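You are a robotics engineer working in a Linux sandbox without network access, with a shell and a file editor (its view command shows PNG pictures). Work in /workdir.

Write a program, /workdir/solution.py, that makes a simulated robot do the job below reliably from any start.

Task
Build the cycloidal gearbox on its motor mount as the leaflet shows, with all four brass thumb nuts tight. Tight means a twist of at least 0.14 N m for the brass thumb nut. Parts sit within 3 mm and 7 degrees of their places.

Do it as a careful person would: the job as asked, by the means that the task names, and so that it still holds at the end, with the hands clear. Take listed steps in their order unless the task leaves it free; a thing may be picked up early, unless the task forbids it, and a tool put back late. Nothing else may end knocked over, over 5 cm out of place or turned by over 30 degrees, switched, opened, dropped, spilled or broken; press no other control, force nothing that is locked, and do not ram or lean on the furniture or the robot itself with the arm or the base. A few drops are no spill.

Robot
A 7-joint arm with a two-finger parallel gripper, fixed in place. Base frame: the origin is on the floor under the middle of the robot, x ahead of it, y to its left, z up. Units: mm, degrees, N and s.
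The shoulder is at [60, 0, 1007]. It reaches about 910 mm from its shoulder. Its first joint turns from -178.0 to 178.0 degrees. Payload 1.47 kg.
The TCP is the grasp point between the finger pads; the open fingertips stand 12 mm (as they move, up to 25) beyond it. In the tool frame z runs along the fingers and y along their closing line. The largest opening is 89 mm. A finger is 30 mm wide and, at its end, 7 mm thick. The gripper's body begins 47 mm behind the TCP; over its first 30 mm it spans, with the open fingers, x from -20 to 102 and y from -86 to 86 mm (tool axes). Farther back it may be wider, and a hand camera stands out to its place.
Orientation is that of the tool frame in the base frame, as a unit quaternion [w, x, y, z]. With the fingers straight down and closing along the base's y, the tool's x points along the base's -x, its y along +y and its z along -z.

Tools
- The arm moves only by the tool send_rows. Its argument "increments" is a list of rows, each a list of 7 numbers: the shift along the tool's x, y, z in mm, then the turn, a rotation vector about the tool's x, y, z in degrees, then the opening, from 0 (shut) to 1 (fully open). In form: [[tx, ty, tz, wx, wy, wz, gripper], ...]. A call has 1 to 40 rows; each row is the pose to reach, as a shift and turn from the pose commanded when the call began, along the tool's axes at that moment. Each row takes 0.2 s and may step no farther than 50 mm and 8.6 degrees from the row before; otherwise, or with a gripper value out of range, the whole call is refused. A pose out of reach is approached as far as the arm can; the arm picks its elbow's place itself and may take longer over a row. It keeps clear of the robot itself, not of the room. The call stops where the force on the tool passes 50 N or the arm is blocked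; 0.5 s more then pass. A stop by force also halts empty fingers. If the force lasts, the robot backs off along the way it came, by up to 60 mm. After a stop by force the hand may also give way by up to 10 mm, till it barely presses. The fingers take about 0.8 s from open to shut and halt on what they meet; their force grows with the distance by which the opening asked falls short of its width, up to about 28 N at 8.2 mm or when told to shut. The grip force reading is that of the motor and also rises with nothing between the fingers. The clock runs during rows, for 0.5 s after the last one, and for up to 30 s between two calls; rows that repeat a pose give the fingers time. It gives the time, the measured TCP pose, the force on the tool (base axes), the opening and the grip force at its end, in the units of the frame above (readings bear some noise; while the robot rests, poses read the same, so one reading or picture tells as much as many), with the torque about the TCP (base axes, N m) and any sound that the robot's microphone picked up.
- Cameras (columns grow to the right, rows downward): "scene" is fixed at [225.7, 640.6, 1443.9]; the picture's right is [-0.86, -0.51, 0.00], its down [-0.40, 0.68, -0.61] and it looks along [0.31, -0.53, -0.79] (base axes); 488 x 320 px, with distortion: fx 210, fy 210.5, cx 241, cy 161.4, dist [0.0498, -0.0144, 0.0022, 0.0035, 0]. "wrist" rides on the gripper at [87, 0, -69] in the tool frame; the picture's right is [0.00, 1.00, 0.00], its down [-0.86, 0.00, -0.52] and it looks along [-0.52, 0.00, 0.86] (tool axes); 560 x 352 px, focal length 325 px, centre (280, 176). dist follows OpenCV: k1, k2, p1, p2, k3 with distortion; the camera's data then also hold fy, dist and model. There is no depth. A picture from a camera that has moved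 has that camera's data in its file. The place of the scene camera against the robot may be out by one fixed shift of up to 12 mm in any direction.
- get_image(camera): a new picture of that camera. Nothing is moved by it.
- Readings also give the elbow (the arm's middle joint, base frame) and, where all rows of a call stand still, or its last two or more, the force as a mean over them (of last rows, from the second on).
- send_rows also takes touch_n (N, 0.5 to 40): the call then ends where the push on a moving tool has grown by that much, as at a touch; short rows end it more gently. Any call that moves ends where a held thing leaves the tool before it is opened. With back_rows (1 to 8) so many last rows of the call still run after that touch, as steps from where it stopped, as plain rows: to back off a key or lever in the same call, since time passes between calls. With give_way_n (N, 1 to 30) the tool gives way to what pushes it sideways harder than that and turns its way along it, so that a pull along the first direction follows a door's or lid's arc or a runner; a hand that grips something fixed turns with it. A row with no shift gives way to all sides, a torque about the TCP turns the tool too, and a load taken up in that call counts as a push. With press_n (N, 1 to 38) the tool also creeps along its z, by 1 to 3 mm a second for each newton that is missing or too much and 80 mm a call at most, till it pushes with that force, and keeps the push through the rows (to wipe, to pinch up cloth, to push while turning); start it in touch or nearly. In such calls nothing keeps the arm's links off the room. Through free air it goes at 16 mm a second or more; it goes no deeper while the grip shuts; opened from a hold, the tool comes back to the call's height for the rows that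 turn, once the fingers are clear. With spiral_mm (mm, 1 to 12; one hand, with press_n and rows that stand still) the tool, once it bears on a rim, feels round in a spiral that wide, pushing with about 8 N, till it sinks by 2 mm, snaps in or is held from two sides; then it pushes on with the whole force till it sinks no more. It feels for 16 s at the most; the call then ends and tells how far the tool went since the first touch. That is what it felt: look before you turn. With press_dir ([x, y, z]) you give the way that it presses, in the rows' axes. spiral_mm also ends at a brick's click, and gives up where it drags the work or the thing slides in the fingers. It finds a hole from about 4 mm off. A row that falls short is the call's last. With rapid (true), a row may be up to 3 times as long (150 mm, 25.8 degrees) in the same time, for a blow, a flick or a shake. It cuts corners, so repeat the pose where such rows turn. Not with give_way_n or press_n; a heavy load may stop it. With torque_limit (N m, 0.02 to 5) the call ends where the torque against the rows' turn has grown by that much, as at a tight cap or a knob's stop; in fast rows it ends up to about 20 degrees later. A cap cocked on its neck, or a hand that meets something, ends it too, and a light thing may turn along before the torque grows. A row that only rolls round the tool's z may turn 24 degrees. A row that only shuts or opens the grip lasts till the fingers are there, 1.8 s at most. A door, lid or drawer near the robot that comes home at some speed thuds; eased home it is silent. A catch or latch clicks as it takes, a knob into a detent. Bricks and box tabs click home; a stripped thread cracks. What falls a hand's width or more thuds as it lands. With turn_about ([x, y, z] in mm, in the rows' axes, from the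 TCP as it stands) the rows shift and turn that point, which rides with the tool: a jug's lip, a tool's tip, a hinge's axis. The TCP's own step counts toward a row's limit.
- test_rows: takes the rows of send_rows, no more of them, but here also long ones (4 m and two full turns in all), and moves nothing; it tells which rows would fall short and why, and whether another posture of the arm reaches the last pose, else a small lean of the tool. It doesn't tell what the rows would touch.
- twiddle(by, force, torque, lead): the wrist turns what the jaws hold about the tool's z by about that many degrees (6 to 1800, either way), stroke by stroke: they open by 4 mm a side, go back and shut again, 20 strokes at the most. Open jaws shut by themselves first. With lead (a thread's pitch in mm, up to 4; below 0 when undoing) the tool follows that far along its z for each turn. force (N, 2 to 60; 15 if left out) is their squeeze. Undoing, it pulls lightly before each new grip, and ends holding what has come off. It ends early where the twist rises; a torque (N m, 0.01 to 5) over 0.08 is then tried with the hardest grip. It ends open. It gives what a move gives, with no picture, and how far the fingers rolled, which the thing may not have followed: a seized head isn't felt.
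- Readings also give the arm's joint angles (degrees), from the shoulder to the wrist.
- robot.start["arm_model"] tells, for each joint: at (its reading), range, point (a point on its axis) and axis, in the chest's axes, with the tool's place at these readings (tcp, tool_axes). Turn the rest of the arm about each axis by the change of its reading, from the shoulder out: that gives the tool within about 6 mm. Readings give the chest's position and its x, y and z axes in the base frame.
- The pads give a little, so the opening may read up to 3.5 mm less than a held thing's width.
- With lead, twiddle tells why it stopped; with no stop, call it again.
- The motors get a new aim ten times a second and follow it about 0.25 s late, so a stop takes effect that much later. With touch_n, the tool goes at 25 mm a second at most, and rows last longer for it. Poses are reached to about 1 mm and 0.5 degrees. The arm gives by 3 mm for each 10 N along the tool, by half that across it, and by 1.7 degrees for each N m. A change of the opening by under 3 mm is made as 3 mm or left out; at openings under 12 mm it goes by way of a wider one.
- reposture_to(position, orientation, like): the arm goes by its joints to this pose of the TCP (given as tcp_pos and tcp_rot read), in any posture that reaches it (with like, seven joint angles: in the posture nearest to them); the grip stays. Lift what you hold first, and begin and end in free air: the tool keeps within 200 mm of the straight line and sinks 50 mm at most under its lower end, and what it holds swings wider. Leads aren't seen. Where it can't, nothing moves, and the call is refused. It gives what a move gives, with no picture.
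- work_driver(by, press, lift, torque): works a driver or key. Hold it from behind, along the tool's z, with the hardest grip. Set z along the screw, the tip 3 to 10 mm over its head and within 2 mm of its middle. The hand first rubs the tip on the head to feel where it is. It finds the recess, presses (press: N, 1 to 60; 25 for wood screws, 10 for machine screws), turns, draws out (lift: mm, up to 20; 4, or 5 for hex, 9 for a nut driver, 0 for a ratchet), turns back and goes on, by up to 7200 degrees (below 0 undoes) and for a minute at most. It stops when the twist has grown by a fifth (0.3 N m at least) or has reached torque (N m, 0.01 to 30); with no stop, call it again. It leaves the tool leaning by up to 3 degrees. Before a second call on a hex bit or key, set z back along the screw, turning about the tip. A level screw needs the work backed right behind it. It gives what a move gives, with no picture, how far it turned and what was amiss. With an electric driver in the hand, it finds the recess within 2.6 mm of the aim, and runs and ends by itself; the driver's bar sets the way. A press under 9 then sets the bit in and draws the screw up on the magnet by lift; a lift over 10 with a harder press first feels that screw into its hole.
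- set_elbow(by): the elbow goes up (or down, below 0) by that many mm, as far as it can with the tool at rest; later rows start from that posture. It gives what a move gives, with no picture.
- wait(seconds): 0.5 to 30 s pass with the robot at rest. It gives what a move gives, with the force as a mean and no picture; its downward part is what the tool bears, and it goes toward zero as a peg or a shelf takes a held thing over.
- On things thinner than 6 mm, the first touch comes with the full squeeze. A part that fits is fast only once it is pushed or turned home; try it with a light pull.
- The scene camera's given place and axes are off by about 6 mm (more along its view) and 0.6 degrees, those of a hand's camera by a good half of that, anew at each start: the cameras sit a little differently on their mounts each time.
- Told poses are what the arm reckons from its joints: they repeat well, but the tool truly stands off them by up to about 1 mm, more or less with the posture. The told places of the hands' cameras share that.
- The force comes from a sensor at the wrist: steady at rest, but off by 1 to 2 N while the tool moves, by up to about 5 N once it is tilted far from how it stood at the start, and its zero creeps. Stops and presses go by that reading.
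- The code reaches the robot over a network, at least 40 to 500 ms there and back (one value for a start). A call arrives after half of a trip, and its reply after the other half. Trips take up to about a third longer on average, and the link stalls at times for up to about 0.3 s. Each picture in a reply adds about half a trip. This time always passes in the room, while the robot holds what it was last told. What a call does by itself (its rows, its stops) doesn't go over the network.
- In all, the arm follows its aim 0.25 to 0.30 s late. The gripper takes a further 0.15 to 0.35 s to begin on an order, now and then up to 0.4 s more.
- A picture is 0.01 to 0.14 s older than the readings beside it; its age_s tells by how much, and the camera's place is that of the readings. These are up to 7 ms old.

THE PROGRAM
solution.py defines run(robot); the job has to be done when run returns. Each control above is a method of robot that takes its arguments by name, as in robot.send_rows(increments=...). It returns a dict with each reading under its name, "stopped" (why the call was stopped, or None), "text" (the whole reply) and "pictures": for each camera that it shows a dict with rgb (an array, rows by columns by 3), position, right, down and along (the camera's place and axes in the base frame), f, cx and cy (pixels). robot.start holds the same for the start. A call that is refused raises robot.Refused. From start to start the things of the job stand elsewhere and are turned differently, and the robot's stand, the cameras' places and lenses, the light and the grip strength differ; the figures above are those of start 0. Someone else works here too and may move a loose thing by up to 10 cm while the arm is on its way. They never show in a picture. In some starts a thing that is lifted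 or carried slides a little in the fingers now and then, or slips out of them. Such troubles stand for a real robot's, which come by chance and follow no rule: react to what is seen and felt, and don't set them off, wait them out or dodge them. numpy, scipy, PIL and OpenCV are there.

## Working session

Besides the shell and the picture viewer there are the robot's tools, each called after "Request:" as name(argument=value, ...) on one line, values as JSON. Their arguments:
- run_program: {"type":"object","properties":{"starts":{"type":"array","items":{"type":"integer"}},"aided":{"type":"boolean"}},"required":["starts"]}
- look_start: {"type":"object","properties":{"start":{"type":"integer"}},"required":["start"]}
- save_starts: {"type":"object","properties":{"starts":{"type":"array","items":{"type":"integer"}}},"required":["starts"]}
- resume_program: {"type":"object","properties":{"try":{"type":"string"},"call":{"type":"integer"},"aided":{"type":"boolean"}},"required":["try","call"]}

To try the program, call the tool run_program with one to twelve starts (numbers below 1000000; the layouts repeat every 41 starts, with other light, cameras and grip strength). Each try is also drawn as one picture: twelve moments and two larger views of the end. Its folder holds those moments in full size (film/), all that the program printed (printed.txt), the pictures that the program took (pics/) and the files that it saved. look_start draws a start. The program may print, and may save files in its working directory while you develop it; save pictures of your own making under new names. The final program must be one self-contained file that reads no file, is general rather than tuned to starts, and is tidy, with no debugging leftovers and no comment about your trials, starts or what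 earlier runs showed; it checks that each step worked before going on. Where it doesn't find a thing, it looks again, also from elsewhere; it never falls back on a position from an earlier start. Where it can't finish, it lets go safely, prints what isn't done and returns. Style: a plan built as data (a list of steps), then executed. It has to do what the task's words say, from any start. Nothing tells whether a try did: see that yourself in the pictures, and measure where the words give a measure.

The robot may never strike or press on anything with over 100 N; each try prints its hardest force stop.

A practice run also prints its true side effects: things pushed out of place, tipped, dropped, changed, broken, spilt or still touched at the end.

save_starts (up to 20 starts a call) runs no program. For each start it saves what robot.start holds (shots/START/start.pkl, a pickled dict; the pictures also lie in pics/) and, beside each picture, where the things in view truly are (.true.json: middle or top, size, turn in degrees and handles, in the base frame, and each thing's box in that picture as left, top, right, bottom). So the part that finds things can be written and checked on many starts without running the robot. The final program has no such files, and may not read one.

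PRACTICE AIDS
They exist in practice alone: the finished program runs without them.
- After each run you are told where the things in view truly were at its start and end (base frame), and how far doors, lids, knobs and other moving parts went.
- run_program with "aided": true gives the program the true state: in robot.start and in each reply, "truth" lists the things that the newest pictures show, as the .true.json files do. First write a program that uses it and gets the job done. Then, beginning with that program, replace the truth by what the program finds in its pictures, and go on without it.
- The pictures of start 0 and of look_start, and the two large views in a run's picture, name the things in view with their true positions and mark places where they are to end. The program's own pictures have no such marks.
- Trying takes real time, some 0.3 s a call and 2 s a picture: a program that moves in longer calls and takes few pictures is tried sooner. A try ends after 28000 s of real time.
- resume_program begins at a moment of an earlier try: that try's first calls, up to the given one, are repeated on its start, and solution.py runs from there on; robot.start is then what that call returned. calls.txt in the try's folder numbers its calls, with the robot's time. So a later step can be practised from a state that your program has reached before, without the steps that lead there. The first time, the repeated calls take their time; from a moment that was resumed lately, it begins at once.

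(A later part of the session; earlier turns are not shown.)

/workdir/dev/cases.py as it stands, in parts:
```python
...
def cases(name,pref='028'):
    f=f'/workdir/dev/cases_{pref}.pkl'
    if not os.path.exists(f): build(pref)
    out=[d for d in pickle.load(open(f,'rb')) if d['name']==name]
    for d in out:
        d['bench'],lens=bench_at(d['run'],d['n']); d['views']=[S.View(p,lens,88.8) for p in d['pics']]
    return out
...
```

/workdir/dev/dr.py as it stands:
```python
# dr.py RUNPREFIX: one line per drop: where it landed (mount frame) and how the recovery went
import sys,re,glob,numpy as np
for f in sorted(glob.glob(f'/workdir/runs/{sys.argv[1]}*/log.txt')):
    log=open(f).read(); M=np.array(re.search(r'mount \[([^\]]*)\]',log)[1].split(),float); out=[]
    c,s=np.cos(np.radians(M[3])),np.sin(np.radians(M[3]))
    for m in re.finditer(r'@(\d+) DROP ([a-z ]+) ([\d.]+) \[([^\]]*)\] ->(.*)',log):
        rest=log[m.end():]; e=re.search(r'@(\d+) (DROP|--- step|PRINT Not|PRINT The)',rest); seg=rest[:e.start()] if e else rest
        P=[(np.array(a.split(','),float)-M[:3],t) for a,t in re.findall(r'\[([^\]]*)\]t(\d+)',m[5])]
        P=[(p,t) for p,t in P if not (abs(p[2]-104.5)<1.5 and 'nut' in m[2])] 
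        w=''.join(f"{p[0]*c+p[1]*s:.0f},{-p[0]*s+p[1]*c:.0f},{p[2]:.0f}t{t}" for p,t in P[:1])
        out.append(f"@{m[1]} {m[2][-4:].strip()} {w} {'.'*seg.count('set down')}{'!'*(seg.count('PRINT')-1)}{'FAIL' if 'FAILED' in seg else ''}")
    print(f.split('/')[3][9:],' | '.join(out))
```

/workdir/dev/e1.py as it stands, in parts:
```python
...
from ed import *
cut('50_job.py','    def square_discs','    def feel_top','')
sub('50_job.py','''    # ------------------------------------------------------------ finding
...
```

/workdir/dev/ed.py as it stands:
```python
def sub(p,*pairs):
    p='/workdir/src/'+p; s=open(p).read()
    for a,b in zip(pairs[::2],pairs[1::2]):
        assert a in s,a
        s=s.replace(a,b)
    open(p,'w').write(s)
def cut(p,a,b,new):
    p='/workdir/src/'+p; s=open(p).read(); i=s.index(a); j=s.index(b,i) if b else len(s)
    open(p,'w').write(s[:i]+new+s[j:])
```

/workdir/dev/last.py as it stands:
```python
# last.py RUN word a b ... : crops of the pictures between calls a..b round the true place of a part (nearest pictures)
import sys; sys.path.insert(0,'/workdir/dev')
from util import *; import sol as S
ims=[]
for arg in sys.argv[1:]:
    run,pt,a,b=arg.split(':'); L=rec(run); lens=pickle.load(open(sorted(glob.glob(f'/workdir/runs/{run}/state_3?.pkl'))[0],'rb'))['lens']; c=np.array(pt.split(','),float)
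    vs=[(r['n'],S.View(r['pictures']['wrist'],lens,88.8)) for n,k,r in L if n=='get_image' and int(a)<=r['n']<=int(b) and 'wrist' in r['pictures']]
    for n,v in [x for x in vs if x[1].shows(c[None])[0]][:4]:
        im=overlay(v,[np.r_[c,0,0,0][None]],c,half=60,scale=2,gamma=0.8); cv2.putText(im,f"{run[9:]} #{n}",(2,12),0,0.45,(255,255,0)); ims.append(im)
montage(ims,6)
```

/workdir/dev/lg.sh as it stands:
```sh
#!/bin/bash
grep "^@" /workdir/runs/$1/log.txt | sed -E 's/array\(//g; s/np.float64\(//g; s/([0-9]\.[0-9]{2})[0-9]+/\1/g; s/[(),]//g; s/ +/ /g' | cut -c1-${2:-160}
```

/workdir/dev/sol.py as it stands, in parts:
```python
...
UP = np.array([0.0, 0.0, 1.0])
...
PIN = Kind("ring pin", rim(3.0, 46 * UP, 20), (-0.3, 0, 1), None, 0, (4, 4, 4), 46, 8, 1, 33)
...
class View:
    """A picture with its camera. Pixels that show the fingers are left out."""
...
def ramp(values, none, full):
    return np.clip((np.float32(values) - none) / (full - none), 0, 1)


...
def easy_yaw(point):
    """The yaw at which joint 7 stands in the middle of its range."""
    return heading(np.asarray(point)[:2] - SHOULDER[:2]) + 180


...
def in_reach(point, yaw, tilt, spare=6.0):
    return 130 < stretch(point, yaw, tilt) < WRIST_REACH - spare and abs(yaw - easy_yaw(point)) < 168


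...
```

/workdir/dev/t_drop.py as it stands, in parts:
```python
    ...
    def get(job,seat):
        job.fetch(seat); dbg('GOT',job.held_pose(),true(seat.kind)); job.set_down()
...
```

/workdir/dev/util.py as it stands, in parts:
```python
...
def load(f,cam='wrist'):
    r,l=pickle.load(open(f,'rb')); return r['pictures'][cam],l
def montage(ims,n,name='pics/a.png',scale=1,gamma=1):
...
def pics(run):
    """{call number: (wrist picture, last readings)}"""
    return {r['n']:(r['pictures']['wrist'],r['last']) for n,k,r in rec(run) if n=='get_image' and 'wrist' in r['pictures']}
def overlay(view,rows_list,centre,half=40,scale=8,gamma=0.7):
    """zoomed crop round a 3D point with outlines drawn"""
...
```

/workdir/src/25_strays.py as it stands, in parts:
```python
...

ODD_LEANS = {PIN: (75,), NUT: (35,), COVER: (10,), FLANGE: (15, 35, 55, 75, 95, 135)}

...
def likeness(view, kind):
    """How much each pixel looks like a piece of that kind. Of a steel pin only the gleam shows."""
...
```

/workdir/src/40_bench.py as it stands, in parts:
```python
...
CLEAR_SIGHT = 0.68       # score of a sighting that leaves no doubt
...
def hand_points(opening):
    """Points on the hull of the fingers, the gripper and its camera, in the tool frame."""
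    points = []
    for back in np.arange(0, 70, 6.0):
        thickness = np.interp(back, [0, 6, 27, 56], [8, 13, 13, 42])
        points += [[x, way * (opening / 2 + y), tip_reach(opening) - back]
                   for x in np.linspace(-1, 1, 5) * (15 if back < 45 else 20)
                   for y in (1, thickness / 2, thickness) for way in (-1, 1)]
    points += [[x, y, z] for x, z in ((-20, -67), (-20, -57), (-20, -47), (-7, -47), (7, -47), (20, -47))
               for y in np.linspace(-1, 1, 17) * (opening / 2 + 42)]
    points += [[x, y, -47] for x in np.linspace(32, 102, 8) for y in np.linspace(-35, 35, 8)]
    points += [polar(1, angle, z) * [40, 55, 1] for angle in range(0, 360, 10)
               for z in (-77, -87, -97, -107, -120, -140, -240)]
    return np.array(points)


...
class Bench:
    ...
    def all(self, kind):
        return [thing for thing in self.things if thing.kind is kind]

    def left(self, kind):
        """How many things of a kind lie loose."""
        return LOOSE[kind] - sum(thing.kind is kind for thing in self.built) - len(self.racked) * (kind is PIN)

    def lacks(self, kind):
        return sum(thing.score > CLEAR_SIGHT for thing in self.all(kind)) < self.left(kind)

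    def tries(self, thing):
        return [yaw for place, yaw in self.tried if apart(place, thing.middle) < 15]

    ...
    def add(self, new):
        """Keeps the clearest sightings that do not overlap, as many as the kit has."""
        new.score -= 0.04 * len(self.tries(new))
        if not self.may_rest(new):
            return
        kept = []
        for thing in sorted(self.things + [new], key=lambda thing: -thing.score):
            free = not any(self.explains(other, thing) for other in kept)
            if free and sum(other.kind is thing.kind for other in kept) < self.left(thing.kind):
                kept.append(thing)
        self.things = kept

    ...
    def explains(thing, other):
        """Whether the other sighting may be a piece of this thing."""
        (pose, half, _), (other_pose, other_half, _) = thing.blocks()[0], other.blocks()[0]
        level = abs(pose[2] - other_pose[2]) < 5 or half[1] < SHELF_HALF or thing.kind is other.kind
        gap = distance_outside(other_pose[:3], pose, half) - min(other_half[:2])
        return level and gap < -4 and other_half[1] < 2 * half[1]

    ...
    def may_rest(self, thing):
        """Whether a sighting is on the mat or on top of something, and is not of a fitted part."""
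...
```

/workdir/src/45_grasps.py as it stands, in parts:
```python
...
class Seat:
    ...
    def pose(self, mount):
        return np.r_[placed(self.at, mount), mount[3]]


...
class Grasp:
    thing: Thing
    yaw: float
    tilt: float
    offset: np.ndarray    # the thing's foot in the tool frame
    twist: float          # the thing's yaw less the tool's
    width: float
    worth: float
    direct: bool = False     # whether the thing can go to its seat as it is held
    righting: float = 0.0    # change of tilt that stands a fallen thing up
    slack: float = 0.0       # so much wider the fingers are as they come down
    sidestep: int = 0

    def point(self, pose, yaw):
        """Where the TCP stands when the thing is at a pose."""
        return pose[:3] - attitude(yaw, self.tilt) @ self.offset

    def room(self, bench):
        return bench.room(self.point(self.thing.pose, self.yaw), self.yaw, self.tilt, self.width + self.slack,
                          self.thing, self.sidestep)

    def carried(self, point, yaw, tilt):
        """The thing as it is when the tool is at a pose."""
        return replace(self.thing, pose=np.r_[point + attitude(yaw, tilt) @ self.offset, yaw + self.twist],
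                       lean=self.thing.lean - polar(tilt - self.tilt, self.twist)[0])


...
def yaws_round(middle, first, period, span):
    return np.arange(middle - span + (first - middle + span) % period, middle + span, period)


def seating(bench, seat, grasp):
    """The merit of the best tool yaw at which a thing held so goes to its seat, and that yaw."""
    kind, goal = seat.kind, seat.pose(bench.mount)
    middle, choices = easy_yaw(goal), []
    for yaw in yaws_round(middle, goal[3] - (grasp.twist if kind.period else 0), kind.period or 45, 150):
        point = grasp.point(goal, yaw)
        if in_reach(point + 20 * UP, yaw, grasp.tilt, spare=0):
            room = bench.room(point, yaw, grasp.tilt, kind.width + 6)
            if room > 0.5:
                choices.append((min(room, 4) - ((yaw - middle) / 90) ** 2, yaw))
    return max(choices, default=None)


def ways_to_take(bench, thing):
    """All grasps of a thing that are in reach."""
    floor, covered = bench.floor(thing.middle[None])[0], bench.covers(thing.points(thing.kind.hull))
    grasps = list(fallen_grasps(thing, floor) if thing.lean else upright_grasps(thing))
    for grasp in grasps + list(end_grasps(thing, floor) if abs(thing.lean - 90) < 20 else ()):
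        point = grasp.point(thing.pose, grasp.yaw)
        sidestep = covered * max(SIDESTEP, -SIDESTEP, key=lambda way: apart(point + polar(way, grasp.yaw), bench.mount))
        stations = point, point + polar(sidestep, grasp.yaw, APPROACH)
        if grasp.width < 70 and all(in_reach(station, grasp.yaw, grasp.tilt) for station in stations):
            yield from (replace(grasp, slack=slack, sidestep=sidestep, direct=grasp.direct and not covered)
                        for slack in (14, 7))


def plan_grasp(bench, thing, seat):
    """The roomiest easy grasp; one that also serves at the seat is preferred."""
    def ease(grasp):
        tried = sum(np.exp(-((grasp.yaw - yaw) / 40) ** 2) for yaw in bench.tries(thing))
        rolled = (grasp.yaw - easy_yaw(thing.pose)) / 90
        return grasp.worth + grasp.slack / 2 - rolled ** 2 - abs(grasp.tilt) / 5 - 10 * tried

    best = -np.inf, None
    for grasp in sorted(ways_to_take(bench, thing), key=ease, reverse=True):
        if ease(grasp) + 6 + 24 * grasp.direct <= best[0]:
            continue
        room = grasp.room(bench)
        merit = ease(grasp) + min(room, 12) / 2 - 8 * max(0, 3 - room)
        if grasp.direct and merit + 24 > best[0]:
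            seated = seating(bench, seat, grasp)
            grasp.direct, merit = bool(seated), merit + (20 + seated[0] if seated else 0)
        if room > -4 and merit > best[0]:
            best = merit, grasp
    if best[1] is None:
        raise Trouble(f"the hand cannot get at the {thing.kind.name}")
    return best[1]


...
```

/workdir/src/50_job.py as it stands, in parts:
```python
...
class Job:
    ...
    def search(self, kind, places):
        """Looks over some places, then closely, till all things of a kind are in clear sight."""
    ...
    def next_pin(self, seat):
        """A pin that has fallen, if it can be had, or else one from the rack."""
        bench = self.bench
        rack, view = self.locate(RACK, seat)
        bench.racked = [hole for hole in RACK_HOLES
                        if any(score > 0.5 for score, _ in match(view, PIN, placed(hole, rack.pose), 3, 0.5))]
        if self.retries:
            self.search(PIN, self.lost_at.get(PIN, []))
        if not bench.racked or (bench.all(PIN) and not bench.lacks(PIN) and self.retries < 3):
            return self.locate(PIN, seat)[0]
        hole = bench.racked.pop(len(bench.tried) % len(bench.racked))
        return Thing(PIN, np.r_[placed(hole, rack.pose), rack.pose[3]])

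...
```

Request:
run_program(starts=[1,3,6,7,12,18,22,9], aided=true)

```text
start 1: the program ran to its end; ended at 2139 s after 900 calls; force stops 0; side effects: none; picture: runs/031_start1/film.png
truly, at the start (base frame, mm): red cam middle [578.0, 241.0, 744.0], turned 102.0 degrees; bronze bush middle [234.0, 384.0, 744.0], turned -142.0 degrees; orange lobed disc middle [447.0, 98.0, 744.0], turned -130.0 degrees; blue cam middle [509.0, 454.0, 744.0], turned -85.0 degrees; bronze bush middle [534.0, 319.0, 744.0], turned -17.0 degrees; teal lobed disc middle [441.0, 247.0, 744.0], turned 65.0 degrees; dark output flange middle [328.0, 308.0, 766.0], turned 37.0 degrees; square gearbox cover middle [160.0, 466.0, 752.0], turned -150.0 degrees; brass thumb nut middle [469.0, 493.0, 747.0], turned -81.0 degrees; brass thumb nut middle [187.0, 572.0, 747.0], turned -105.0 degrees; brass thumb nut middle [399.0, 618.0, 747.0], turned -87.0 degrees; brass thumb nut middle [375.0, 575.0, 747.0], turned 5.0 degrees
truly, at the end (base frame, mm): bronze bush middle [234.0, 384.0, 744.0], turned -142.0 degrees; blue cam middle [509.0, 454.0, 744.0], turned -85.0 degrees; bronze bush middle [534.0, 319.0, 744.0], turned -17.0 degrees; teal lobed disc middle [441.0, 247.0, 744.0], turned 65.0 degrees; steel ring pin middle [372.0, 486.0, 763.0], turned -109.0 degrees; steel ring pin middle [447.0, 415.0, 813.0], turned 92.0 degrees; dark output flange middle [415.0, 415.0, 829.0], turned -92.0 degrees; square gearbox cover middle [414.0, 415.0, 840.0], turned 135.0 degrees; brass thumb nut middle [278.0, 515.0, 751.0], turned -97.0 degrees; brass thumb nut middle [255.0, 488.0, 747.0], turned 165.0 degrees; brass thumb nut middle [359.0, 415.0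, 845.0], turned 172.0 degrees; brass thumb nut middle [472.0, 415.0, 845.0], turned -90.0 degrees; wooden pin block middle [278.0, 577.0, 750.0], turned -49.0 degrees; gearbox leaflet middle [675.0, 526.0, 873.0], turned -36.0 degrees
fit ring pin 1: the fingers hold nothing
fit ring pin 1: the fingers hold nothing
fit cover: the fingers hold nothing
screw on thumb nut 2: the fingers hold nothing
screw on thumb nut 2: the fingers hold nothing
The end
real s 1364 cpu 146

start 3: the program ran to its end; ended at 525 s after 255 calls; force stops 0; side effects: gb pin6 is still touched; picture: runs/031_start3/film.png
truly, at the start (base frame, mm): bronze bush middle [640.0, -422.0, 744.0], turned -95.0 degrees; orange lobed disc middle [379.0, -411.0, 744.0], turned -34.0 degrees; bronze bush middle [632.0, -226.0, 744.0], turned 168.0 degrees; teal lobed disc middle [529.0, -439.0, 744.0], turned -43.0 degrees; steel ring pin middle [571.0, 138.0, 768.0], turned -75.0 degrees; steel ring pin middle [579.0, 109.0, 768.0], turned -75.0 degrees; steel ring pin middle [587.0, 80.0, 768.0], turned -75.0 degrees; steel ring pin middle [594.0, 51.0, 768.0], turned -75.0 degrees; steel ring pin middle [602.0, 146.0, 768.0], turned -75.0 degrees; steel ring pin middle [610.0, 117.0, 768.0], turned -75.0 degrees; steel ring pin middle [618.0, 88.0, 768.0], turned -75.0 degrees; steel ring pin middle [625.0, 59.0, 768.0], turned -75.0 degrees; dark output flange middle [679.0, -162.0, 766.0], turned 149.0 degrees; square gearbox cover middle [447.0, 69.0, 752.0], turned -88.0 degrees; brass thumb nut middle [444.0, -70.0, 747.0], turned -3.0 degrees; brass thumb nut middle [574.0, -44.0, 747.0], turned -20.0 degrees
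truly, at the end (base frame, mm): red cam middle [393.0, -199.0, 744.0], turned 91.0 degrees; bronze bush middle [640.0, -422.0, 744.0], turned -95.0 degrees; orange lobed disc middle [379.0, -411.0, 744.0], turned -34.0 degrees; blue cam middle [516.0, -290.0, 744.0], turned 111.0 degrees; bronze bush middle [632.0, -226.0, 744.0], turned 168.0 degrees; teal lobed disc middle [529.0, -439.0, 744.0], turned -43.0 degrees; steel ring pin middle [429.0, -285.0, 783.0], turned -14.0 degrees; dark output flange middle [679.0, -162.0, 766.0], turned 149.0 degrees; brass thumb nut middle [444.0, -70.0, 747.0], turned -3.0 degrees; brass thumb nut middle [560.0, -323.0, 747.0], turned 156.0 degrees; black relay middle [585.0, -595.0, 757.0], turned 2.0 degrees; blue processor module middle [513.0, -635.0, 749.0], turned -2.0 degrees; purple stepper driver middle [665.0, -585.0, 751.0], turned -86.0 degrees; gearbox leaflet middle [840.0, -218.0, 873.0], turned -93.0 degrees; black relay middle [585.0, -670.0, 757.0], turned -96.0 degrees; wooden pin block middle [598.0, 98.0, 750.0], turned -75.0 degrees
S.get(PLAN.index(step),0); _S['job']=job; return _att0(job,step)
                                                                    ~~~~~^^^^^^^^^^
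  File "solution.py", line 1606, in attempt
    step.action(self, *step.arguments)
    ~~~~~~~~~~~^^^^^^^^^^^^^^^^^^^^^^^
  File "solution.py", line 1540, in fit_part
    yaw = self.present(seat)
  File "solution.py", line 1442, in present
    _, yaw = seating(self.bench, seat, grasp)
    ^^^^^^
TypeError: cannot unpack non-iterable NoneType object

real s 415 cpu 58

start 6: the program ran to its end; ended at 313 s after 148 calls; force stops 0; side effects: gb pin4 is still touched; picture: runs/031_start6/film.png
truly, at the start (base frame, mm): red cam middle [671.0, 339.0, 744.0], turned 127.0 degrees; bronze bush middle [562.0, 68.0, 744.0], turned -25.0 degrees; orange lobed disc middle [654.0, 182.0, 744.0], turned 154.0 degrees; blue cam middle [673.0, 58.0, 744.0], turned -37.0 degrees; bronze bush middle [767.0, 121.0, 744.0], turned 128.0 degrees; teal lobed disc middle [459.0, 151.0, 744.0], turned 99.0 degrees; steel ring pin middle [427.0, 519.0, 768.0], turned -73.0 degrees; steel ring pin middle [436.0, 490.0, 768.0], turned -73.0 degrees; steel ring pin middle [445.0, 461.0, 768.0], turned -73.0 degrees; steel ring pin middle [453.0, 433.0, 768.0], turned -73.0 degrees; steel ring pin middle [458.0, 528.0, 768.0], turned -73.0 degrees; steel ring pin middle [467.0, 499.0, 768.0], turned -73.0 degrees; steel ring pin middle [475.0, 471.0, 768.0], turned -73.0 degrees; steel ring pin middle [484.0, 442.0, 768.0], turned -73.0 degrees; dark output flange middle [703.0, 264.0, 766.0], turned -37.0 degrees; square gearbox cover middle [325.0, 329.0, 752.0], turned 171.0 degrees
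truly, at the end (base frame, mm): bronze bush middle [767.0, 121.0, 744.0], turned 128.0 degrees; teal lobed disc middle [459.0, 151.0, 744.0], turned 99.0 degrees; steel ring pin middle [427.0, 519.0, 768.0], turned -73.0 degrees; steel ring pin middle [436.0, 490.0, 768.0], turned -73.0 degrees; steel ring pin middle [445.0, 461.0, 768.0], turned -73.0 degrees; steel ring pin middle [453.0, 433.0, 768.0], turned -73.0 degrees; steel ring pin middle [458.0, 528.0, 788.0], turned -73.0 degrees; steel ring pin middle [527.0, 419.0, 744.0], turned 145.0 degrees; steel ring pin middle [496.0, 417.0, 757.0], turned -143.0 degrees; dark output flange middle [703.0, 264.0, 766.0], turned -37.0 degrees; square gearbox cover middle [325.0, 329.0, 752.0], turned 171.0 degrees; brass thumb nut middle [428.0, 259.0, 747.0], turned 56.0 degrees; brass thumb nut middle [539.0, 169.0, 747.0], turned -104.0 degrees; brass thumb nut middle [199.0, 409.0, 747.0], turned -145.0 degrees; wooden pin block middle [456.0, 480.0, 750.0], turned -73.0 degrees; gearbox leaflet middle [719.0, 494.0, 873.0], turned -45.0 degrees
S.get(PLAN.index(step),0); _S['job']=job; return _att0(job,step)
                                                                    ~~~~~^^^^^^^^^^
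  File "solution.py", line 1606, in attempt
    step.action(self, *step.arguments)
    ~~~~~~~~~~~^^^^^^^^^^^^^^^^^^^^^^^
  File "solution.py", line 1540, in fit_part
    yaw = self.present(seat)
  File "solution.py", line 1442, in present
    _, yaw = seating(self.bench, seat, grasp)
    ^^^^^^
TypeError: cannot unpack non-iterable NoneType object

real s 281 cpu 44

start 7: the program ran to its end; ended at 331 s after 167 calls; force stops 0; side effects: gb pin6 is still touched; picture: runs/031_start7/film.png
truly, at the start (base frame, mm): red cam middle [819.0, 162.0, 744.0], turned -68.0 degrees; bronze bush middle [764.0, 322.0, 744.0], turned -34.0 degrees; orange lobed disc middle [684.0, 297.0, 744.0], turned 122.0 degrees; blue cam middle [851.0, 284.0, 744.0], turned 1.0 degrees; bronze bush middle [590.0, 202.0, 744.0], turned 91.0 degrees; teal lobed disc middle [626.0, 128.0, 744.0], turned 18.0 degrees; square gearbox cover middle [460.0, 319.0, 752.0], turned 102.0 degrees; brass thumb nut middle [354.0, 521.0, 747.0], turned -111.0 degrees; brass thumb nut middle [288.0, 505.0, 747.0], turned -153.0 degrees; brass thumb nut middle [380.0, 392.0, 747.0], turned -171.0 degrees; brass thumb nut middle [654.0, 452.0, 747.0], turned 96.0 degrees
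truly, at the end (base frame, mm): red cam middle [819.0, 162.0, 744.0], turned -68.0 degrees; bronze bush middle [764.0, 322.0, 744.0], turned -34.0 degrees; orange lobed disc middle [684.0, 297.0, 744.0], turned 122.0 degrees; blue cam middle [851.0, 284.0, 744.0], turned 1.0 degrees; teal lobed disc middle [626.0, 128.0, 744.0], turned 18.0 degrees; steel ring pin middle [446.0, 528.0, 768.0], turned -60.0 degrees; steel ring pin middle [461.0, 502.0, 768.0], turned -60.0 degrees; steel ring pin middle [476.0, 476.0, 768.0], turned -60.0 degrees; steel ring pin middle [491.0, 450.0, 768.0], turned -60.0 degrees; steel ring pin middle [474.0, 544.0, 768.0], turned -60.0 degrees; steel ring pin middle [489.0, 518.0, 768.0], turned -60.0 degrees; steel ring pin middle [504.0, 492.0, 789.0], turned -60.0 degrees; dark output flange middle [682.0, 510.0, 766.0], turned -128.0 degrees; square gearbox cover middle [460.0, 319.0, 752.0], turned 102.0 degrees; brass thumb nut middle [354.0, 521.0, 747.0], turned -111.0 degrees; brass thumb nut middle [288.0, 505.0, 747.0], turned -153.0 degrees
S.get(PLAN.index(step),0); _S['job']=job; return _att0(job,step)
                                                                    ~~~~~^^^^^^^^^^
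  File "solution.py", line 1606, in attempt
    step.action(self, *step.arguments)
    ~~~~~~~~~~~^^^^^^^^^^^^^^^^^^^^^^^
  File "solution.py", line 1540, in fit_part
    yaw = self.present(seat)
  File "solution.py", line 1442, in present
    _, yaw = seating(self.bench, seat, grasp)
    ^^^^^^
TypeError: cannot unpack non-iterable NoneType object

real s 289 cpu 41

start 12: the program ran to its end; ended at 527 s after 250 calls; force stops 0; side effects: gb pin7 is still touched; picture: runs/031_start12/film.png
truly, at the start (base frame, mm): red cam middle [645.0, -218.0, 744.0], turned -6.0 degrees; bronze bush middle [440.0, -419.0, 744.0], turned -48.0 degrees; orange lobed disc middle [286.0, -88.0, 744.0], turned -165.0 degrees; bronze bush middle [307.0, -410.0, 744.0], turned -154.0 degrees; teal lobed disc middle [299.0, -336.0, 744.0], turned 62.0 degrees; steel ring pin middle [556.0, 69.0, 768.0], turned -85.0 degrees; steel ring pin middle [559.0, 39.0, 768.0], turned -85.0 degrees; steel ring pin middle [561.0, 9.0, 768.0], turned -85.0 degrees; steel ring pin middle [564.0, -21.0, 768.0], turned -85.0 degrees; steel ring pin middle [588.0, 72.0, 768.0], turned -85.0 degrees; steel ring pin middle [591.0, 42.0, 768.0], turned -85.0 degrees; steel ring pin middle [593.0, 12.0, 768.0], turned -85.0 degrees; steel ring pin middle [596.0, -18.0, 768.0], turned -85.0 degrees; dark output flange middle [320.0, -189.0, 766.0], turned -126.0 degrees; square gearbox cover middle [403.0, 58.0, 752.0], turned -117.0 degrees; brass thumb nut middle [408.0, 179.0, 747.0], turned -87.0 degrees
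truly, at the end (base frame, mm): bronze bush middle [440.0, -419.0, 744.0], turned -48.0 degrees; blue cam middle [484.0, -255.0, 744.0], turned -24.0 degrees; bronze bush middle [307.0, -410.0, 744.0], turned -154.0 degrees; teal lobed disc middle [299.0, -336.0, 744.0], turned 62.0 degrees; steel ring pin middle [514.0, -333.0, 783.0], turned 158.0 degrees; dark output flange middle [320.0, -189.0, 766.0], turned -126.0 degrees; square gearbox cover middle [403.0, 58.0, 752.0], turned -117.0 degrees; black relay middle [535.0, -595.0, 757.0], turned 2.0 degrees; purple stepper driver middle [615.0, -585.0, 751.0], turned -86.0 degrees; purple stepper driver middle [615.0, -643.0, 751.0], turned 95.0 degrees; gearbox leaflet middle [776.0, -80.0, 873.0], turned -92.0 degrees; wooden pin block middle [576.0, 25.0, 750.0], turned -85.0 degrees; purple stepper driver middle [615.0, -701.0, 751.0], turned -180.0 degrees
S.get(PLAN.index(step),0); _S['job']=job; return _att0(job,step)
                                                                    ~~~~~^^^^^^^^^^
  File "solution.py", line 1606, in attempt
    step.action(self, *step.arguments)
    ~~~~~~~~~~~^^^^^^^^^^^^^^^^^^^^^^^
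  File "solution.py", line 1540, in fit_part
    yaw = self.present(seat)
  File "solution.py", line 1442, in present
    _, yaw = seating(self.bench, seat, grasp)
    ^^^^^^
TypeError: cannot unpack non-iterable NoneType object

real s 432 cpu 62

start 18: the program ran to its end; ended at 574 s after 299 calls; force stops 0; side effects: gb pin7 is still touched; picture: runs/031_start18/film.png
truly, at the start (base frame, mm): orange lobed disc middle [318.0, -220.0, 744.0], turned -146.0 degrees; blue cam middle [401.0, -482.0, 744.0], turned -153.0 degrees; bronze bush middle [591.0, -133.0, 744.0], turned 33.0 degrees; teal lobed disc middle [529.0, -326.0, 744.0], turned 138.0 degrees; steel ring pin middle [535.0, 60.0, 768.0], turned -70.0 degrees; steel ring pin middle [545.0, 32.0, 768.0], turned -70.0 degrees; steel ring pin middle [555.0, 4.0, 768.0], turned -70.0 degrees; steel ring pin middle [566.0, -25.0, 768.0], turned -70.0 degrees; steel ring pin middle [565.0, 71.0, 768.0], turned -70.0 degrees; steel ring pin middle [575.0, 43.0, 768.0], turned -70.0 degrees; steel ring pin middle [585.0, 15.0, 768.0], turned -70.0 degrees; steel ring pin middle [596.0, -14.0, 768.0], turned -70.0 degrees; dark output flange middle [531.0, -421.0, 766.0], turned 160.0 degrees; square gearbox cover middle [383.0, 83.0, 752.0], turned 87.0 degrees; brass thumb nut middle [446.0, -25.0, 747.0], turned 154.0 degrees; brass thumb nut middle [478.0, 74.0, 747.0], turned -9.0 degrees
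truly, at the end (base frame, mm): red cam middle [389.0, -325.0, 744.0], turned 58.0 degrees; bronze bush middle [380.0, -132.0, 744.0], turned -178.0 degrees; orange lobed disc middle [318.0, -220.0, 744.0], turned -146.0 degrees; bronze bush middle [591.0, -133.0, 744.0], turned 33.0 degrees; teal lobed disc middle [529.0, -326.0, 744.0], turned 138.0 degrees; steel ring pin middle [472.0, -239.0, 783.0], turned -156.0 degrees; square gearbox cover middle [383.0, 83.0, 752.0], turned 87.0 degrees; brass thumb nut middle [446.0, -25.0, 747.0], turned 154.0 degrees; brass thumb nut middle [478.0, 74.0, 747.0], turned -9.0 degrees; brass thumb nut middle [320.0, -19.0, 747.0], turned 157.0 degrees; wooden pin block middle [565.0, 23.0, 750.0], turned -70.0 degrees; gearbox leaflet middle [771.0, -120.0, 873.0], turned -84.0 degrees
fit ring pin 1: the fingers hold nothing
S.get(PLAN.index(step),0); _S['job']=job; return _att0(job,step)
                                                                    ~~~~~^^^^^^^^^^
  File "solution.py", line 1606, in attempt
    step.action(self, *step.arguments)
    ~~~~~~~~~~~^^^^^^^^^^^^^^^^^^^^^^^
  File "solution.py", line 1540, in fit_part
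    yaw = self.present(seat)
  File "solution.py", line 1442, in present
    _, yaw = seating(self.bench, seat, grasp)
    ^^^^^^
TypeError: cannot unpack non-iterable NoneType object

real s 456 cpu 60

start 22: the program ran to its end; ended at 1967 s after 737 calls; force stops 0; side effects: none; picture: runs/031_start22/film.png
truly, at the start (base frame, mm): red cam middle [572.0, 67.0, 744.0], turned -95.0 degrees; bronze bush middle [752.0, 2.0, 744.0], turned -48.0 degrees; orange lobed disc middle [522.0, -202.0, 744.0], turned 2.0 degrees; blue cam middle [486.0, -32.0, 744.0], turned 160.0 degrees; bronze bush middle [689.0, -147.0, 744.0], turned 73.0 degrees; teal lobed disc middle [782.0, -126.0, 744.0], turned 70.0 degrees; steel ring pin middle [353.0, 0.0, 768.0], turned 3.0 degrees; steel ring pin middle [383.0, 1.0, 768.0], turned 3.0 degrees; steel ring pin middle [413.0, 3.0, 768.0], turned 3.0 degrees; steel ring pin middle [443.0, 5.0, 768.0], turned 3.0 degrees; steel ring pin middle [351.0, 32.0, 768.0], turned 3.0 degrees; steel ring pin middle [381.0, 33.0, 768.0], turned 3.0 degrees; steel ring pin middle [411.0, 35.0, 768.0], turned 3.0 degrees; steel ring pin middle [441.0, 37.0, 768.0], turned 3.0 degrees; dark output flange middle [807.0, 107.0, 766.0], turned 5.0 degrees; square gearbox cover middle [323.0, -116.0, 752.0], turned -139.0 degrees
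truly, at the end (base frame, mm): red cam middle [572.0, 67.0, 744.0], turned -95.0 degrees; orange lobed disc middle [522.0, -202.0, 744.0], turned 2.0 degrees; blue cam middle [407.0, -71.0, 744.0], turned 6.0 degrees; bronze bush middle [689.0, -147.0, 744.0], turned 73.0 degrees; teal lobed disc middle [782.0, -126.0, 744.0], turned 70.0 degrees; steel ring pin middle [632.0, -13.0, 813.0], turned 92.0 degrees; steel ring pin middle [413.0, 3.0, 768.0], turned 3.0 degrees; steel ring pin middle [443.0, 5.0, 768.0], turned 3.0 degrees; steel ring pin middle [351.0, 32.0, 768.0], turned 3.0 degrees; steel ring pin middle [381.0, 33.0, 768.0], turned 3.0 degrees; steel ring pin middle [411.0, 35.0, 768.0], turned 3.0 degrees; steel ring pin middle [441.0, 37.0, 768.0], turned 3.0 degrees; dark output flange middle [600.0, -13.0, 829.0], turned 155.0 degrees; square gearbox cover middle [600.0, -13.0, 840.0], turned -90.0 degrees; brass thumb nut middle [494.0, -41.0, 747.0], turned 46.0 degrees; brass thumb nut middle [299.0, 51.0, 747.0], turned -5.0 degrees
The end
real s 1190 cpu 119

start 9: the program ran to its end; ended at 3859 s after 1725 calls; force stops 0; side effects: none; picture: runs/031_start9/film.png
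truly, at the start (base frame, mm): red cam middle [609.0, 353.0, 744.0], turned -11.0 degrees; bronze bush middle [436.0, 146.0, 744.0], turned -32.0 degrees; orange lobed disc middle [704.0, 173.0, 744.0], turned -179.0 degrees; blue cam middle [526.0, 218.0, 744.0], turned 174.0 degrees; bronze bush middle [484.0, 109.0, 744.0], turned -40.0 degrees; teal lobed disc middle [521.0, 17.0, 744.0], turned -41.0 degrees; steel ring pin middle [317.0, 501.0, 768.0], turned -21.0 degrees; steel ring pin middle [345.0, 491.0, 768.0], turned -21.0 degrees; steel ring pin middle [373.0, 480.0, 768.0], turned -21.0 degrees; steel ring pin middle [401.0, 469.0, 768.0], turned -21.0 degrees; steel ring pin middle [328.0, 531.0, 768.0], turned -21.0 degrees; steel ring pin middle [356.0, 520.0, 768.0], turned -21.0 degrees; steel ring pin middle [384.0, 510.0, 768.0], turned -21.0 degrees; steel ring pin middle [412.0, 499.0, 768.0], turned -21.0 degrees; dark output flange middle [648.0, 242.0, 766.0], turned -50.0 degrees; square gearbox cover middle [359.0, 286.0, 752.0], turned 158.0 degrees
truly, at the end (base frame, mm): red cam middle [609.0, 353.0, 744.0], turned -11.0 degrees; orange lobed disc middle [710.0, 169.0, 744.0], turned -171.0 degrees; steel ring pin middle [401.0, 469.0, 768.0], turned -21.0 degrees; steel ring pin middle [508.0, 322.0, 813.0], turned 38.0 degrees; steel ring pin middle [384.0, 510.0, 768.0], turned -21.0 degrees; steel ring pin middle [518.0, 344.0, 813.0], turned 161.0 degrees; dark output flange middle [676.0, 176.0, 766.0], turned -29.0 degrees; square gearbox cover middle [485.0, 344.0, 840.0], turned 135.0 degrees; brass thumb nut middle [542.0, 344.0, 845.0], turned -173.0 degrees; brass thumb nut middle [429.0, 344.0, 845.0], turned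 -150.0 degrees; wooden pin block middle [364.0, 500.0, 750.0], turned -21.0 degrees; gearbox leaflet middle [720.0, 554.0, 873.0], turned -39.0 degrees
fit ring pin 1: the fingers hold nothing
fit output flange: the fingers stopped 44 mm apart on the output flange
fit output flange: no loose output flange is found
fit output flange: no loose output flange is found
fit output flange: the hand cannot get at the output flange
fit output flange: the hand cannot get at the output flange
FAILED fit output flange
The end
real s 2207 cpu 445
```

```bash
cd /workdir && python3 dev/dr.py 031; f(){ dev/lg.sh 031_start$1 140 | awk "/step $2 /,/step $3 /" | grep -v "offer\|felt\|pin ra\|look\|A Up\|standing 0.0\|pressed" | uniq | head -$4; }; f 1 8 9 22; echo; f 1 19 99 20 | grep -v search
```

```text
1 @50 pin -102,20,4t90 .. | @167 pin 59,11,9t90 !! | @393 pin 18,30,64t90  | @442 pin 18,30,64t90  | @517 ange -50,-139,26t180 .. | @701 nut -17,92,7t0 . | @737 nut -110,43,7t0  | @838 nut -167,-28,11t103 !
12 @50 pin -20,67,3t90  | @84 pin -20,67,3t90 
18 @50 pin 13,127,4t90 ..! | @229 pin  
22 @49 pin   | @95 pin   | @175 pin   | @226 pin   | @316 ange -82,158,25t180 .. | @469 nut 36,69,6t180  | @487 nut -140,-135,6t0  | @607 nut 1,-79,6t0 . | @694 nut 1,-79,6t0 
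3 @50 pin   | @98 pin   | @175 pin -130,18,4t90 .FAIL
6 @50 pin -95,57,16t51  | @84 pin -95,57,16t51 
7 @47 pin   | @95 pin  
9 @50 pin  .! | @178 pin   | @256 pin  . | @342 pin   | @425 ange 247,18,31t18 !!!!!!FAIL | @1472 nut  . | @1554 nut 166,-66,7t0  | @1595 nut   | @1616 nut 58,-62,7t0 ..
@37 --- step 8 fit ring pin 1
@39 take [320.62 555.08 745.28 131.35] roll 56.5 tilt 0 0.0 True room 3.76 22 [ 0. 0. 57.87] 0
@50 DROP ring pin 0.0 [409.7 432.2 903.5] -> [358 502 744]t90
@50 PRINT fit ring pin 1: dropped
@73 search ['ring p' 90 358 503 745 0.93]
@88 lying 0.95 [358.77 503.02 744. ] 126.0 90
@88 take [372.29 484.42 744. 126. ] roll 66.48 tilt 0 0.0 False room 17.84 22.0 [-25.5 0. 22.45] 0
@100 set down [502.99 172.24 743.97 20.95] [ 0.52 0.39 -0.06] roll 0.0 0.0 [32.2 24.9 -10.9 121.3 7.8 34.5 -5.3]
@106 search ['ring p' 0 523 180 763 1.0]
@121 lying 0.89 [522.55 182. 744.11] 22.0 90
@121 take [501.22 173.38 744.11 22. ] roll 0.52 tilt 20 -90.0 False room 31.59 22.0 [-15.29 -0. 33.21] 0
@132 set down [524.19 180.19 739.62 121.2 ] [ 0.27 0.07 -0.38] roll 100.0 -70.0 [-15.2 57.9 15.1 84.2 40.0 88.8 -143.3]
@140 search ['ring p' 0 523 180 763 1.0]
@155 standing 0.74 [523.61 182.06 739.46 -0. ] -0.82
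@158 take [524.68 181.7 740.28 0. ] roll -1.36 tilt 0 0.0 True room 48.44 22 [ 0. 0. 57.87] 0
@167 DROP ring pin 0.0 [437.8 393.5 886.1] -> [465 382 749]t90
@167 PRINT fit ring pin 1: dropped
@203 search ['ring p' 90 465 381 750 0.62]
@203 take [300.85 577.53 745.28 131.31] roll 53.95 tilt 0 0.0 True room 3.76 22 [ 0. 0. 57.87] 0
@212 PRINT fit ring pin 1: the fingers hold nothing
@245 search ['ring p' 90 466 382 749 0.86 'ring p' 0 446 355 767 0.7]
@245 take [280.85 600.25 745.28 131.44] roll 51.64 tilt 0 0.0 True room 3.76 22 [ 0. 0. 57.87] 0

@796 --- step 19 screw on thumb nut 2
@801 take [188.59 573.15 740.28 -0. ] roll 102.65 tilt 0 0.0 True room 11.97 34 [ 0. 0. 28.59] 0
@806 PRINT screw on thumb nut 2: the fingers hold nothing
@825 standing 0.89 [197.57 566.7 740.35 0. ] 0.06
@828 take [197.82 566.98 740.28 -0. ] roll 123.66 tilt 0 0.0 True room 14.04 34 [ 0. 0. 28.59] 0
@838 DROP thumb nut 0.0 [358.2 415.1 898.4] -> [472 415 845]t0 [278 515 751]t103 [255 488 747]t0 [399 618 747]t0
@838 PRINT screw on thumb nut 2: dropped
@847 take [399.59 618.86 740.28 -0. ] roll 48.76 tilt 0 0.0 True room 14.29 34 [ 0. 0. 28.59] 0
@852 PRINT screw on thumb nut 2: the fingers hold nothing
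@879 standing 0.88 [386.32 549.86 740.43 0. ] 0.14
@882 take [386.25 550.13 740.28 -0. ] roll 10.67 tilt 0 0.0 True room 12.37 34 [ 0. 0. 28.59] 0
@900 PRINT The end
```

```bash
cd /workdir && f(){ dev/lg.sh 031_start$1 140 | awk "/step $2 /,/step $3 /" | grep -v "offer\|felt\|pin ra\|look\|A Up\|standing 0.0\|pressed" | uniq | head -$4; }; f 9 16 17 26; python3 dev/last.py 031_start9:673,182,771:430:470 031_start9:676,176,766:480:520 031_start9:676,176,766:1380:1430
```

```text
@404 --- step 16 fit output flange
@404 search ['output' 0.0 648 241 766 0.75]
@412 take [648.94 242.19 740.48 2.5 ] roll 10.15 tilt 0 0.0 True room 30.08 38 [ 0. -0. 63.02] 0
@425 DROP output flange 0.0 [515.9 326.4 929.7] -> [673 183 771]t18
@425 PRINT fit output flange: dropped
@446 search []
@612 search ['output' 0 671 182 772 0.9]
@630 lying 0.81 [671.75 182.62 766.52] -4.0 180
@630 take [671.75 182.62 792.52 -4. ] roll 9.21 tilt 0 -65.0 False room 19.7 64.0 [-12. 0. -3.28] 0
@636 PRINT fit output flange: the fingers stopped 44 mm apart on the output flange
@674 search []
@889 search []
@889 PRINT fit output flange: no loose output flange is found
@928 search []
@1145 search []
@1145 PRINT fit output flange: no loose output flange is found
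@1184 search []
@1401 search ['output' 59 548 594 772 0.61]
@1420 lying 0.58 [549.59 591.66 762.85] 132.0 115
@1420 PRINT fit output flange: the hand cannot get at the output flange
@1420 search ['output' 115 549 591 762 1.0]
@1442 lying 0.58 [551.03 590.22 766.03] 138.0 84
@1442 PRINT fit output flange: the hand cannot get at the output flange
@1442 PRINT FAILED fit output flange
@1442 --- step 17 fit cover
```

View /workdir/pics/a.png

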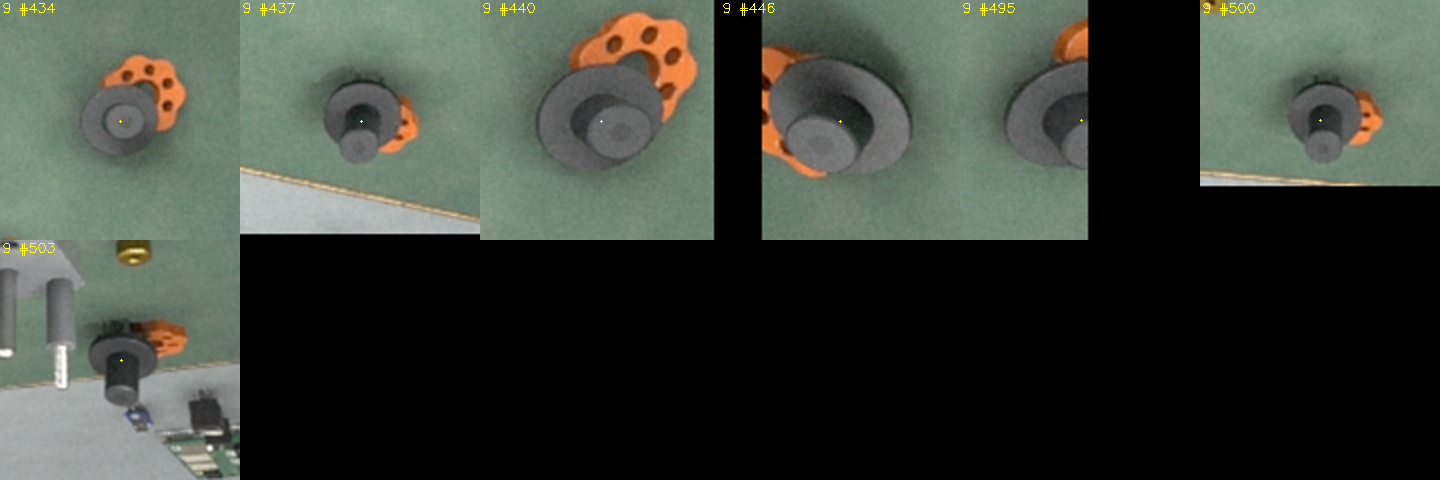

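```bash
cd /workdir && python3 - <<'EOF'
import sys; sys.path.insert(0,'dev')
from ed import *
sub('40_bench.py',
'for back in np.arange(0, 70, 6.0):','for back in (0, *range(8, 70, 6)):','[0, 6, 27, 56]','[0, 8, 27, 56]',
'''        """Keeps the clearest sightings that do not overlap, as many as the kit has."""
        new.score -= 0.04 * len(self.tries(new))
        if not self.may_rest(new):
            return
''','''        """Keeps the clearest sightings, as many as the kit has. Only a fallen part may overlap another kind."""
        if not self.may_rest(new):
            return
        if any(other.score > new.score and self.explains(other, new) for other in self.things):
            new.score = min(new.score, CLEAR_SIGHT)
        new.score -= 0.04 * len(self.tries(new))
''',
'''            free = not any(self.explains(other, thing) for other in kept)
            if free and sum(other.kind is thing.kind for other in kept) < self.left(thing.kind):
''','''            alike = [other for other in kept if other.kind is thing.kind]
            rivals = alike if thing.kind in self.fallen else kept
            if len(alike) < self.left(thing.kind) and not any(self.explains(other, thing) for other in rivals):
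''')
sub('45_grasps.py',
'''    direct: bool = False     # whether the thing can go to its seat as it is held
''','''    direct: bool = False     # whether the thing can go to its seat as it is held
    seated: float = 0.0      # its yaw there
''',
'''            seated = seating(bench, seat, grasp)
            grasp.direct, merit = bool(seated), merit + (20 + seated[0] if seated else 0)
''','''            gain, grasp.seated = max(seatings(bench, seat, grasp), default=(0, 0))
            grasp.direct, merit = gain > 0, merit + gain
''')
cut('45_grasps.py','def seating(','def ways_to_take','''def seatings(bench, seat, grasp):
    """The ways in which a thing held so goes to its seat, as (merit, the thing's yaw)."""
    kind, goal = seat.kind, seat.pose(bench.mount)
    for yaw in yaws_round(easy_yaw(goal), goal[3] - (grasp.twist if kind.period else 0), kind.period or 45, 150):
        point = grasp.point(goal, yaw)
        if in_reach(point + 20 * UP, yaw, grasp.tilt, spare=0):
            room = bench.room(point, yaw, grasp.tilt, kind.width + 6, grasp.thing)
            if room > 0.5:
                yield 20 + min(room, 4) - ((yaw - easy_yaw(goal)) / 90) ** 2, yaw + grasp.twist


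''')
sub('50_job.py','''        _, yaw = seating(self.bench, seat, grasp)
''','''        yaw = grasp.seated - grasp.twist
''',
'''        if self.retries:
            self.search(PIN, self.lost_at.get(PIN, []))
        if not bench.racked or (bench.all(PIN) and not bench.lacks(PIN) and self.retries < 3):
''','''        if not bench.racked or (bench.left(PIN) > 0 and 0 < self.retries < 4):
''')
sub('25_strays.py','PIN: (75,)','PIN: (45, 60, 75)')
EOF
./build.sh; python3 dev/chk.py "ring pin" | sed -E 's/ G[^|]*//g'; python3 - <<'EOF'
import sys; sys.path.insert(0,'/workdir/dev')
from cases import *
C=cases('ring pin'); ims=[]
for i in (10,41):
    d=C[i]
    for v in d['views'][2:]: ims.append(overlay(v,[],d['c'],half=40,scale=2,gamma=0.9))
    for v in d['views'][2:]: v.rgb=np.dstack([S.likeness(v,S.PIN)*255]*3); ims.append(overlay(v,[],d['c'],half=40,scale=2,gamma=1))
lens=pickle.load(open(sorted(glob.glob('/workdir/runs/031_start6/state_3?.pkl'))[0],'rb'))['lens']; c=np.array([496,417,757.])
V=[S.View(p,lens,88.8) for n,(p,l) in pics('031_start6').items() if 58<n<76][-4:]
for v in V: ims.append(overlay(v,[],c,half=40,scale=2,gamma=0.9))
for v in V: v.rgb=np.dstack([S.likeness(v,S.PIN)*255]*3); ims.append(overlay(v,[],c,half=40,scale=2,gamma=1))
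montage(ims,8)
EOF
```

```text
0:t0 0.92| 1:t77 0.84| 2:t0 0.86| 3:t90 0.88| 4:t0 0.88| 5:t0 0.77| 6:t90 0.81/0.58| 7:t90 0.77| 8:t0 0.88| 9:t0 0.97| 10:t54 MISS | 11:t0 0.95| 12:t0 0.94| 13:t90 0.72/0.66| 14:t90 0.75/0.59| 15:t90 0.82| 16:t90 0.81/0.60| 17:t0 0.86/0.59| 18:t0 0.96| 19:t90 0.76/0.59| 20:t0 0.87| 21:t0 0.86| 22:t0 0.86| 23:t0 MISS | 24:t90 0.80| 25:t0 0.91| 26:t0 0.93/0.62| 27:t90 0.82| 28:t90 0.64| 29:t0 0.75| 30:t0 0.84| 31:t78 0.62| 32:t0 0.79| 33:t0 0.82| 34:t0 0.83| 35:t90 0.77| 36:t90 0.84| 37:t90 0.83| 38:t90 0.64 NOGRASP | 39:t0 0.96/0.60| 40:t90 0.78| 41:t45 MISS | 42:t97 0.77| 43:t0 0.94| 44:t0 0.99| 45:t90 0.90/0.60| 46:t90 MISS/0.60
```

View /workdir/pics/a.png

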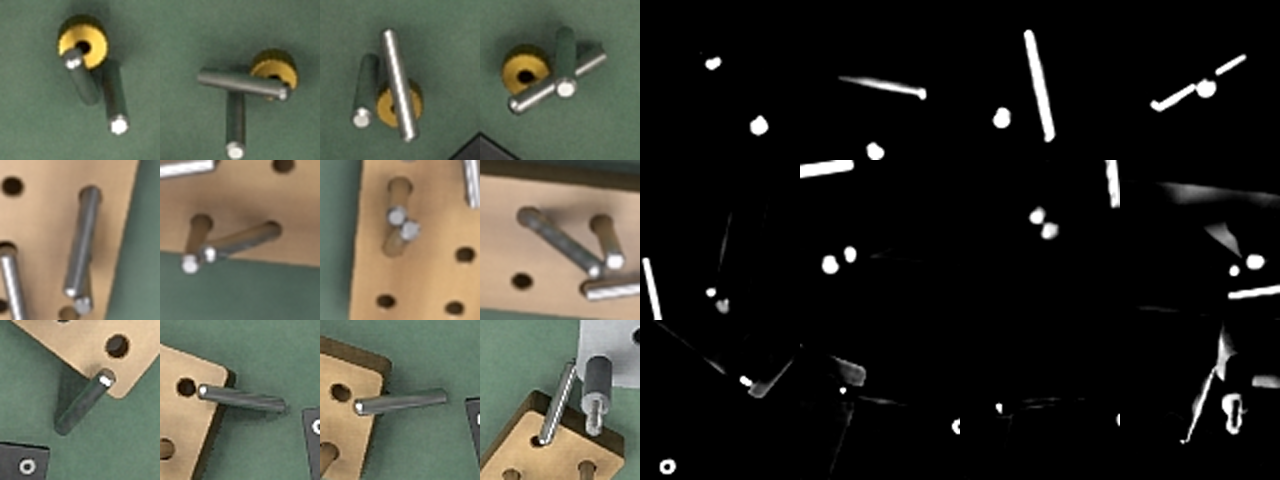

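```bash
cd /workdir && cat > dev/x.py <<'EOF'
import sys; sys.path.insert(0,'/workdir/dev')
from cases import *
def lk(view):
    logs=np.uint8(np.clip(80*np.log(cv2.GaussianBlur(view.rgb,(0,0),0.7)/12+1),0,255))
    d=np.float32(logs)-cv2.medianBlur(logs,31)
    return S.ramp(np.abs(d).max(2)+1.5*np.ptp(cv2.GaussianBlur(d,(0,0),1),axis=2),6,22)
C=cases('ring pin'); ims=[]
lens=pickle.load(open(sorted(glob.glob('/workdir/runs/031_start6/state_3?.pkl'))[0],'rb'))['lens']
C.append(dict(c=np.array([496,417,757.]),views=[0,0]+[S.View(p,lens,88.8) for n,(p,l) in pics('031_start6').items() if 58<n<76][-4:]))
for i in (10,41,-1,28,38):
    d=C[i]
    for v in d['views'][2:]: ims.append(overlay(v,[],d['c'],half=40,scale=2,gamma=0.9))
    for v in d['views'][2:]: v.rgb=np.dstack([lk(v)*255]*3); ims.append(overlay(v,[],d['c'],half=40,scale=2,gamma=1))
montage(ims,8)
EOF
python3 dev/x.py
```

```text
(no output)
```

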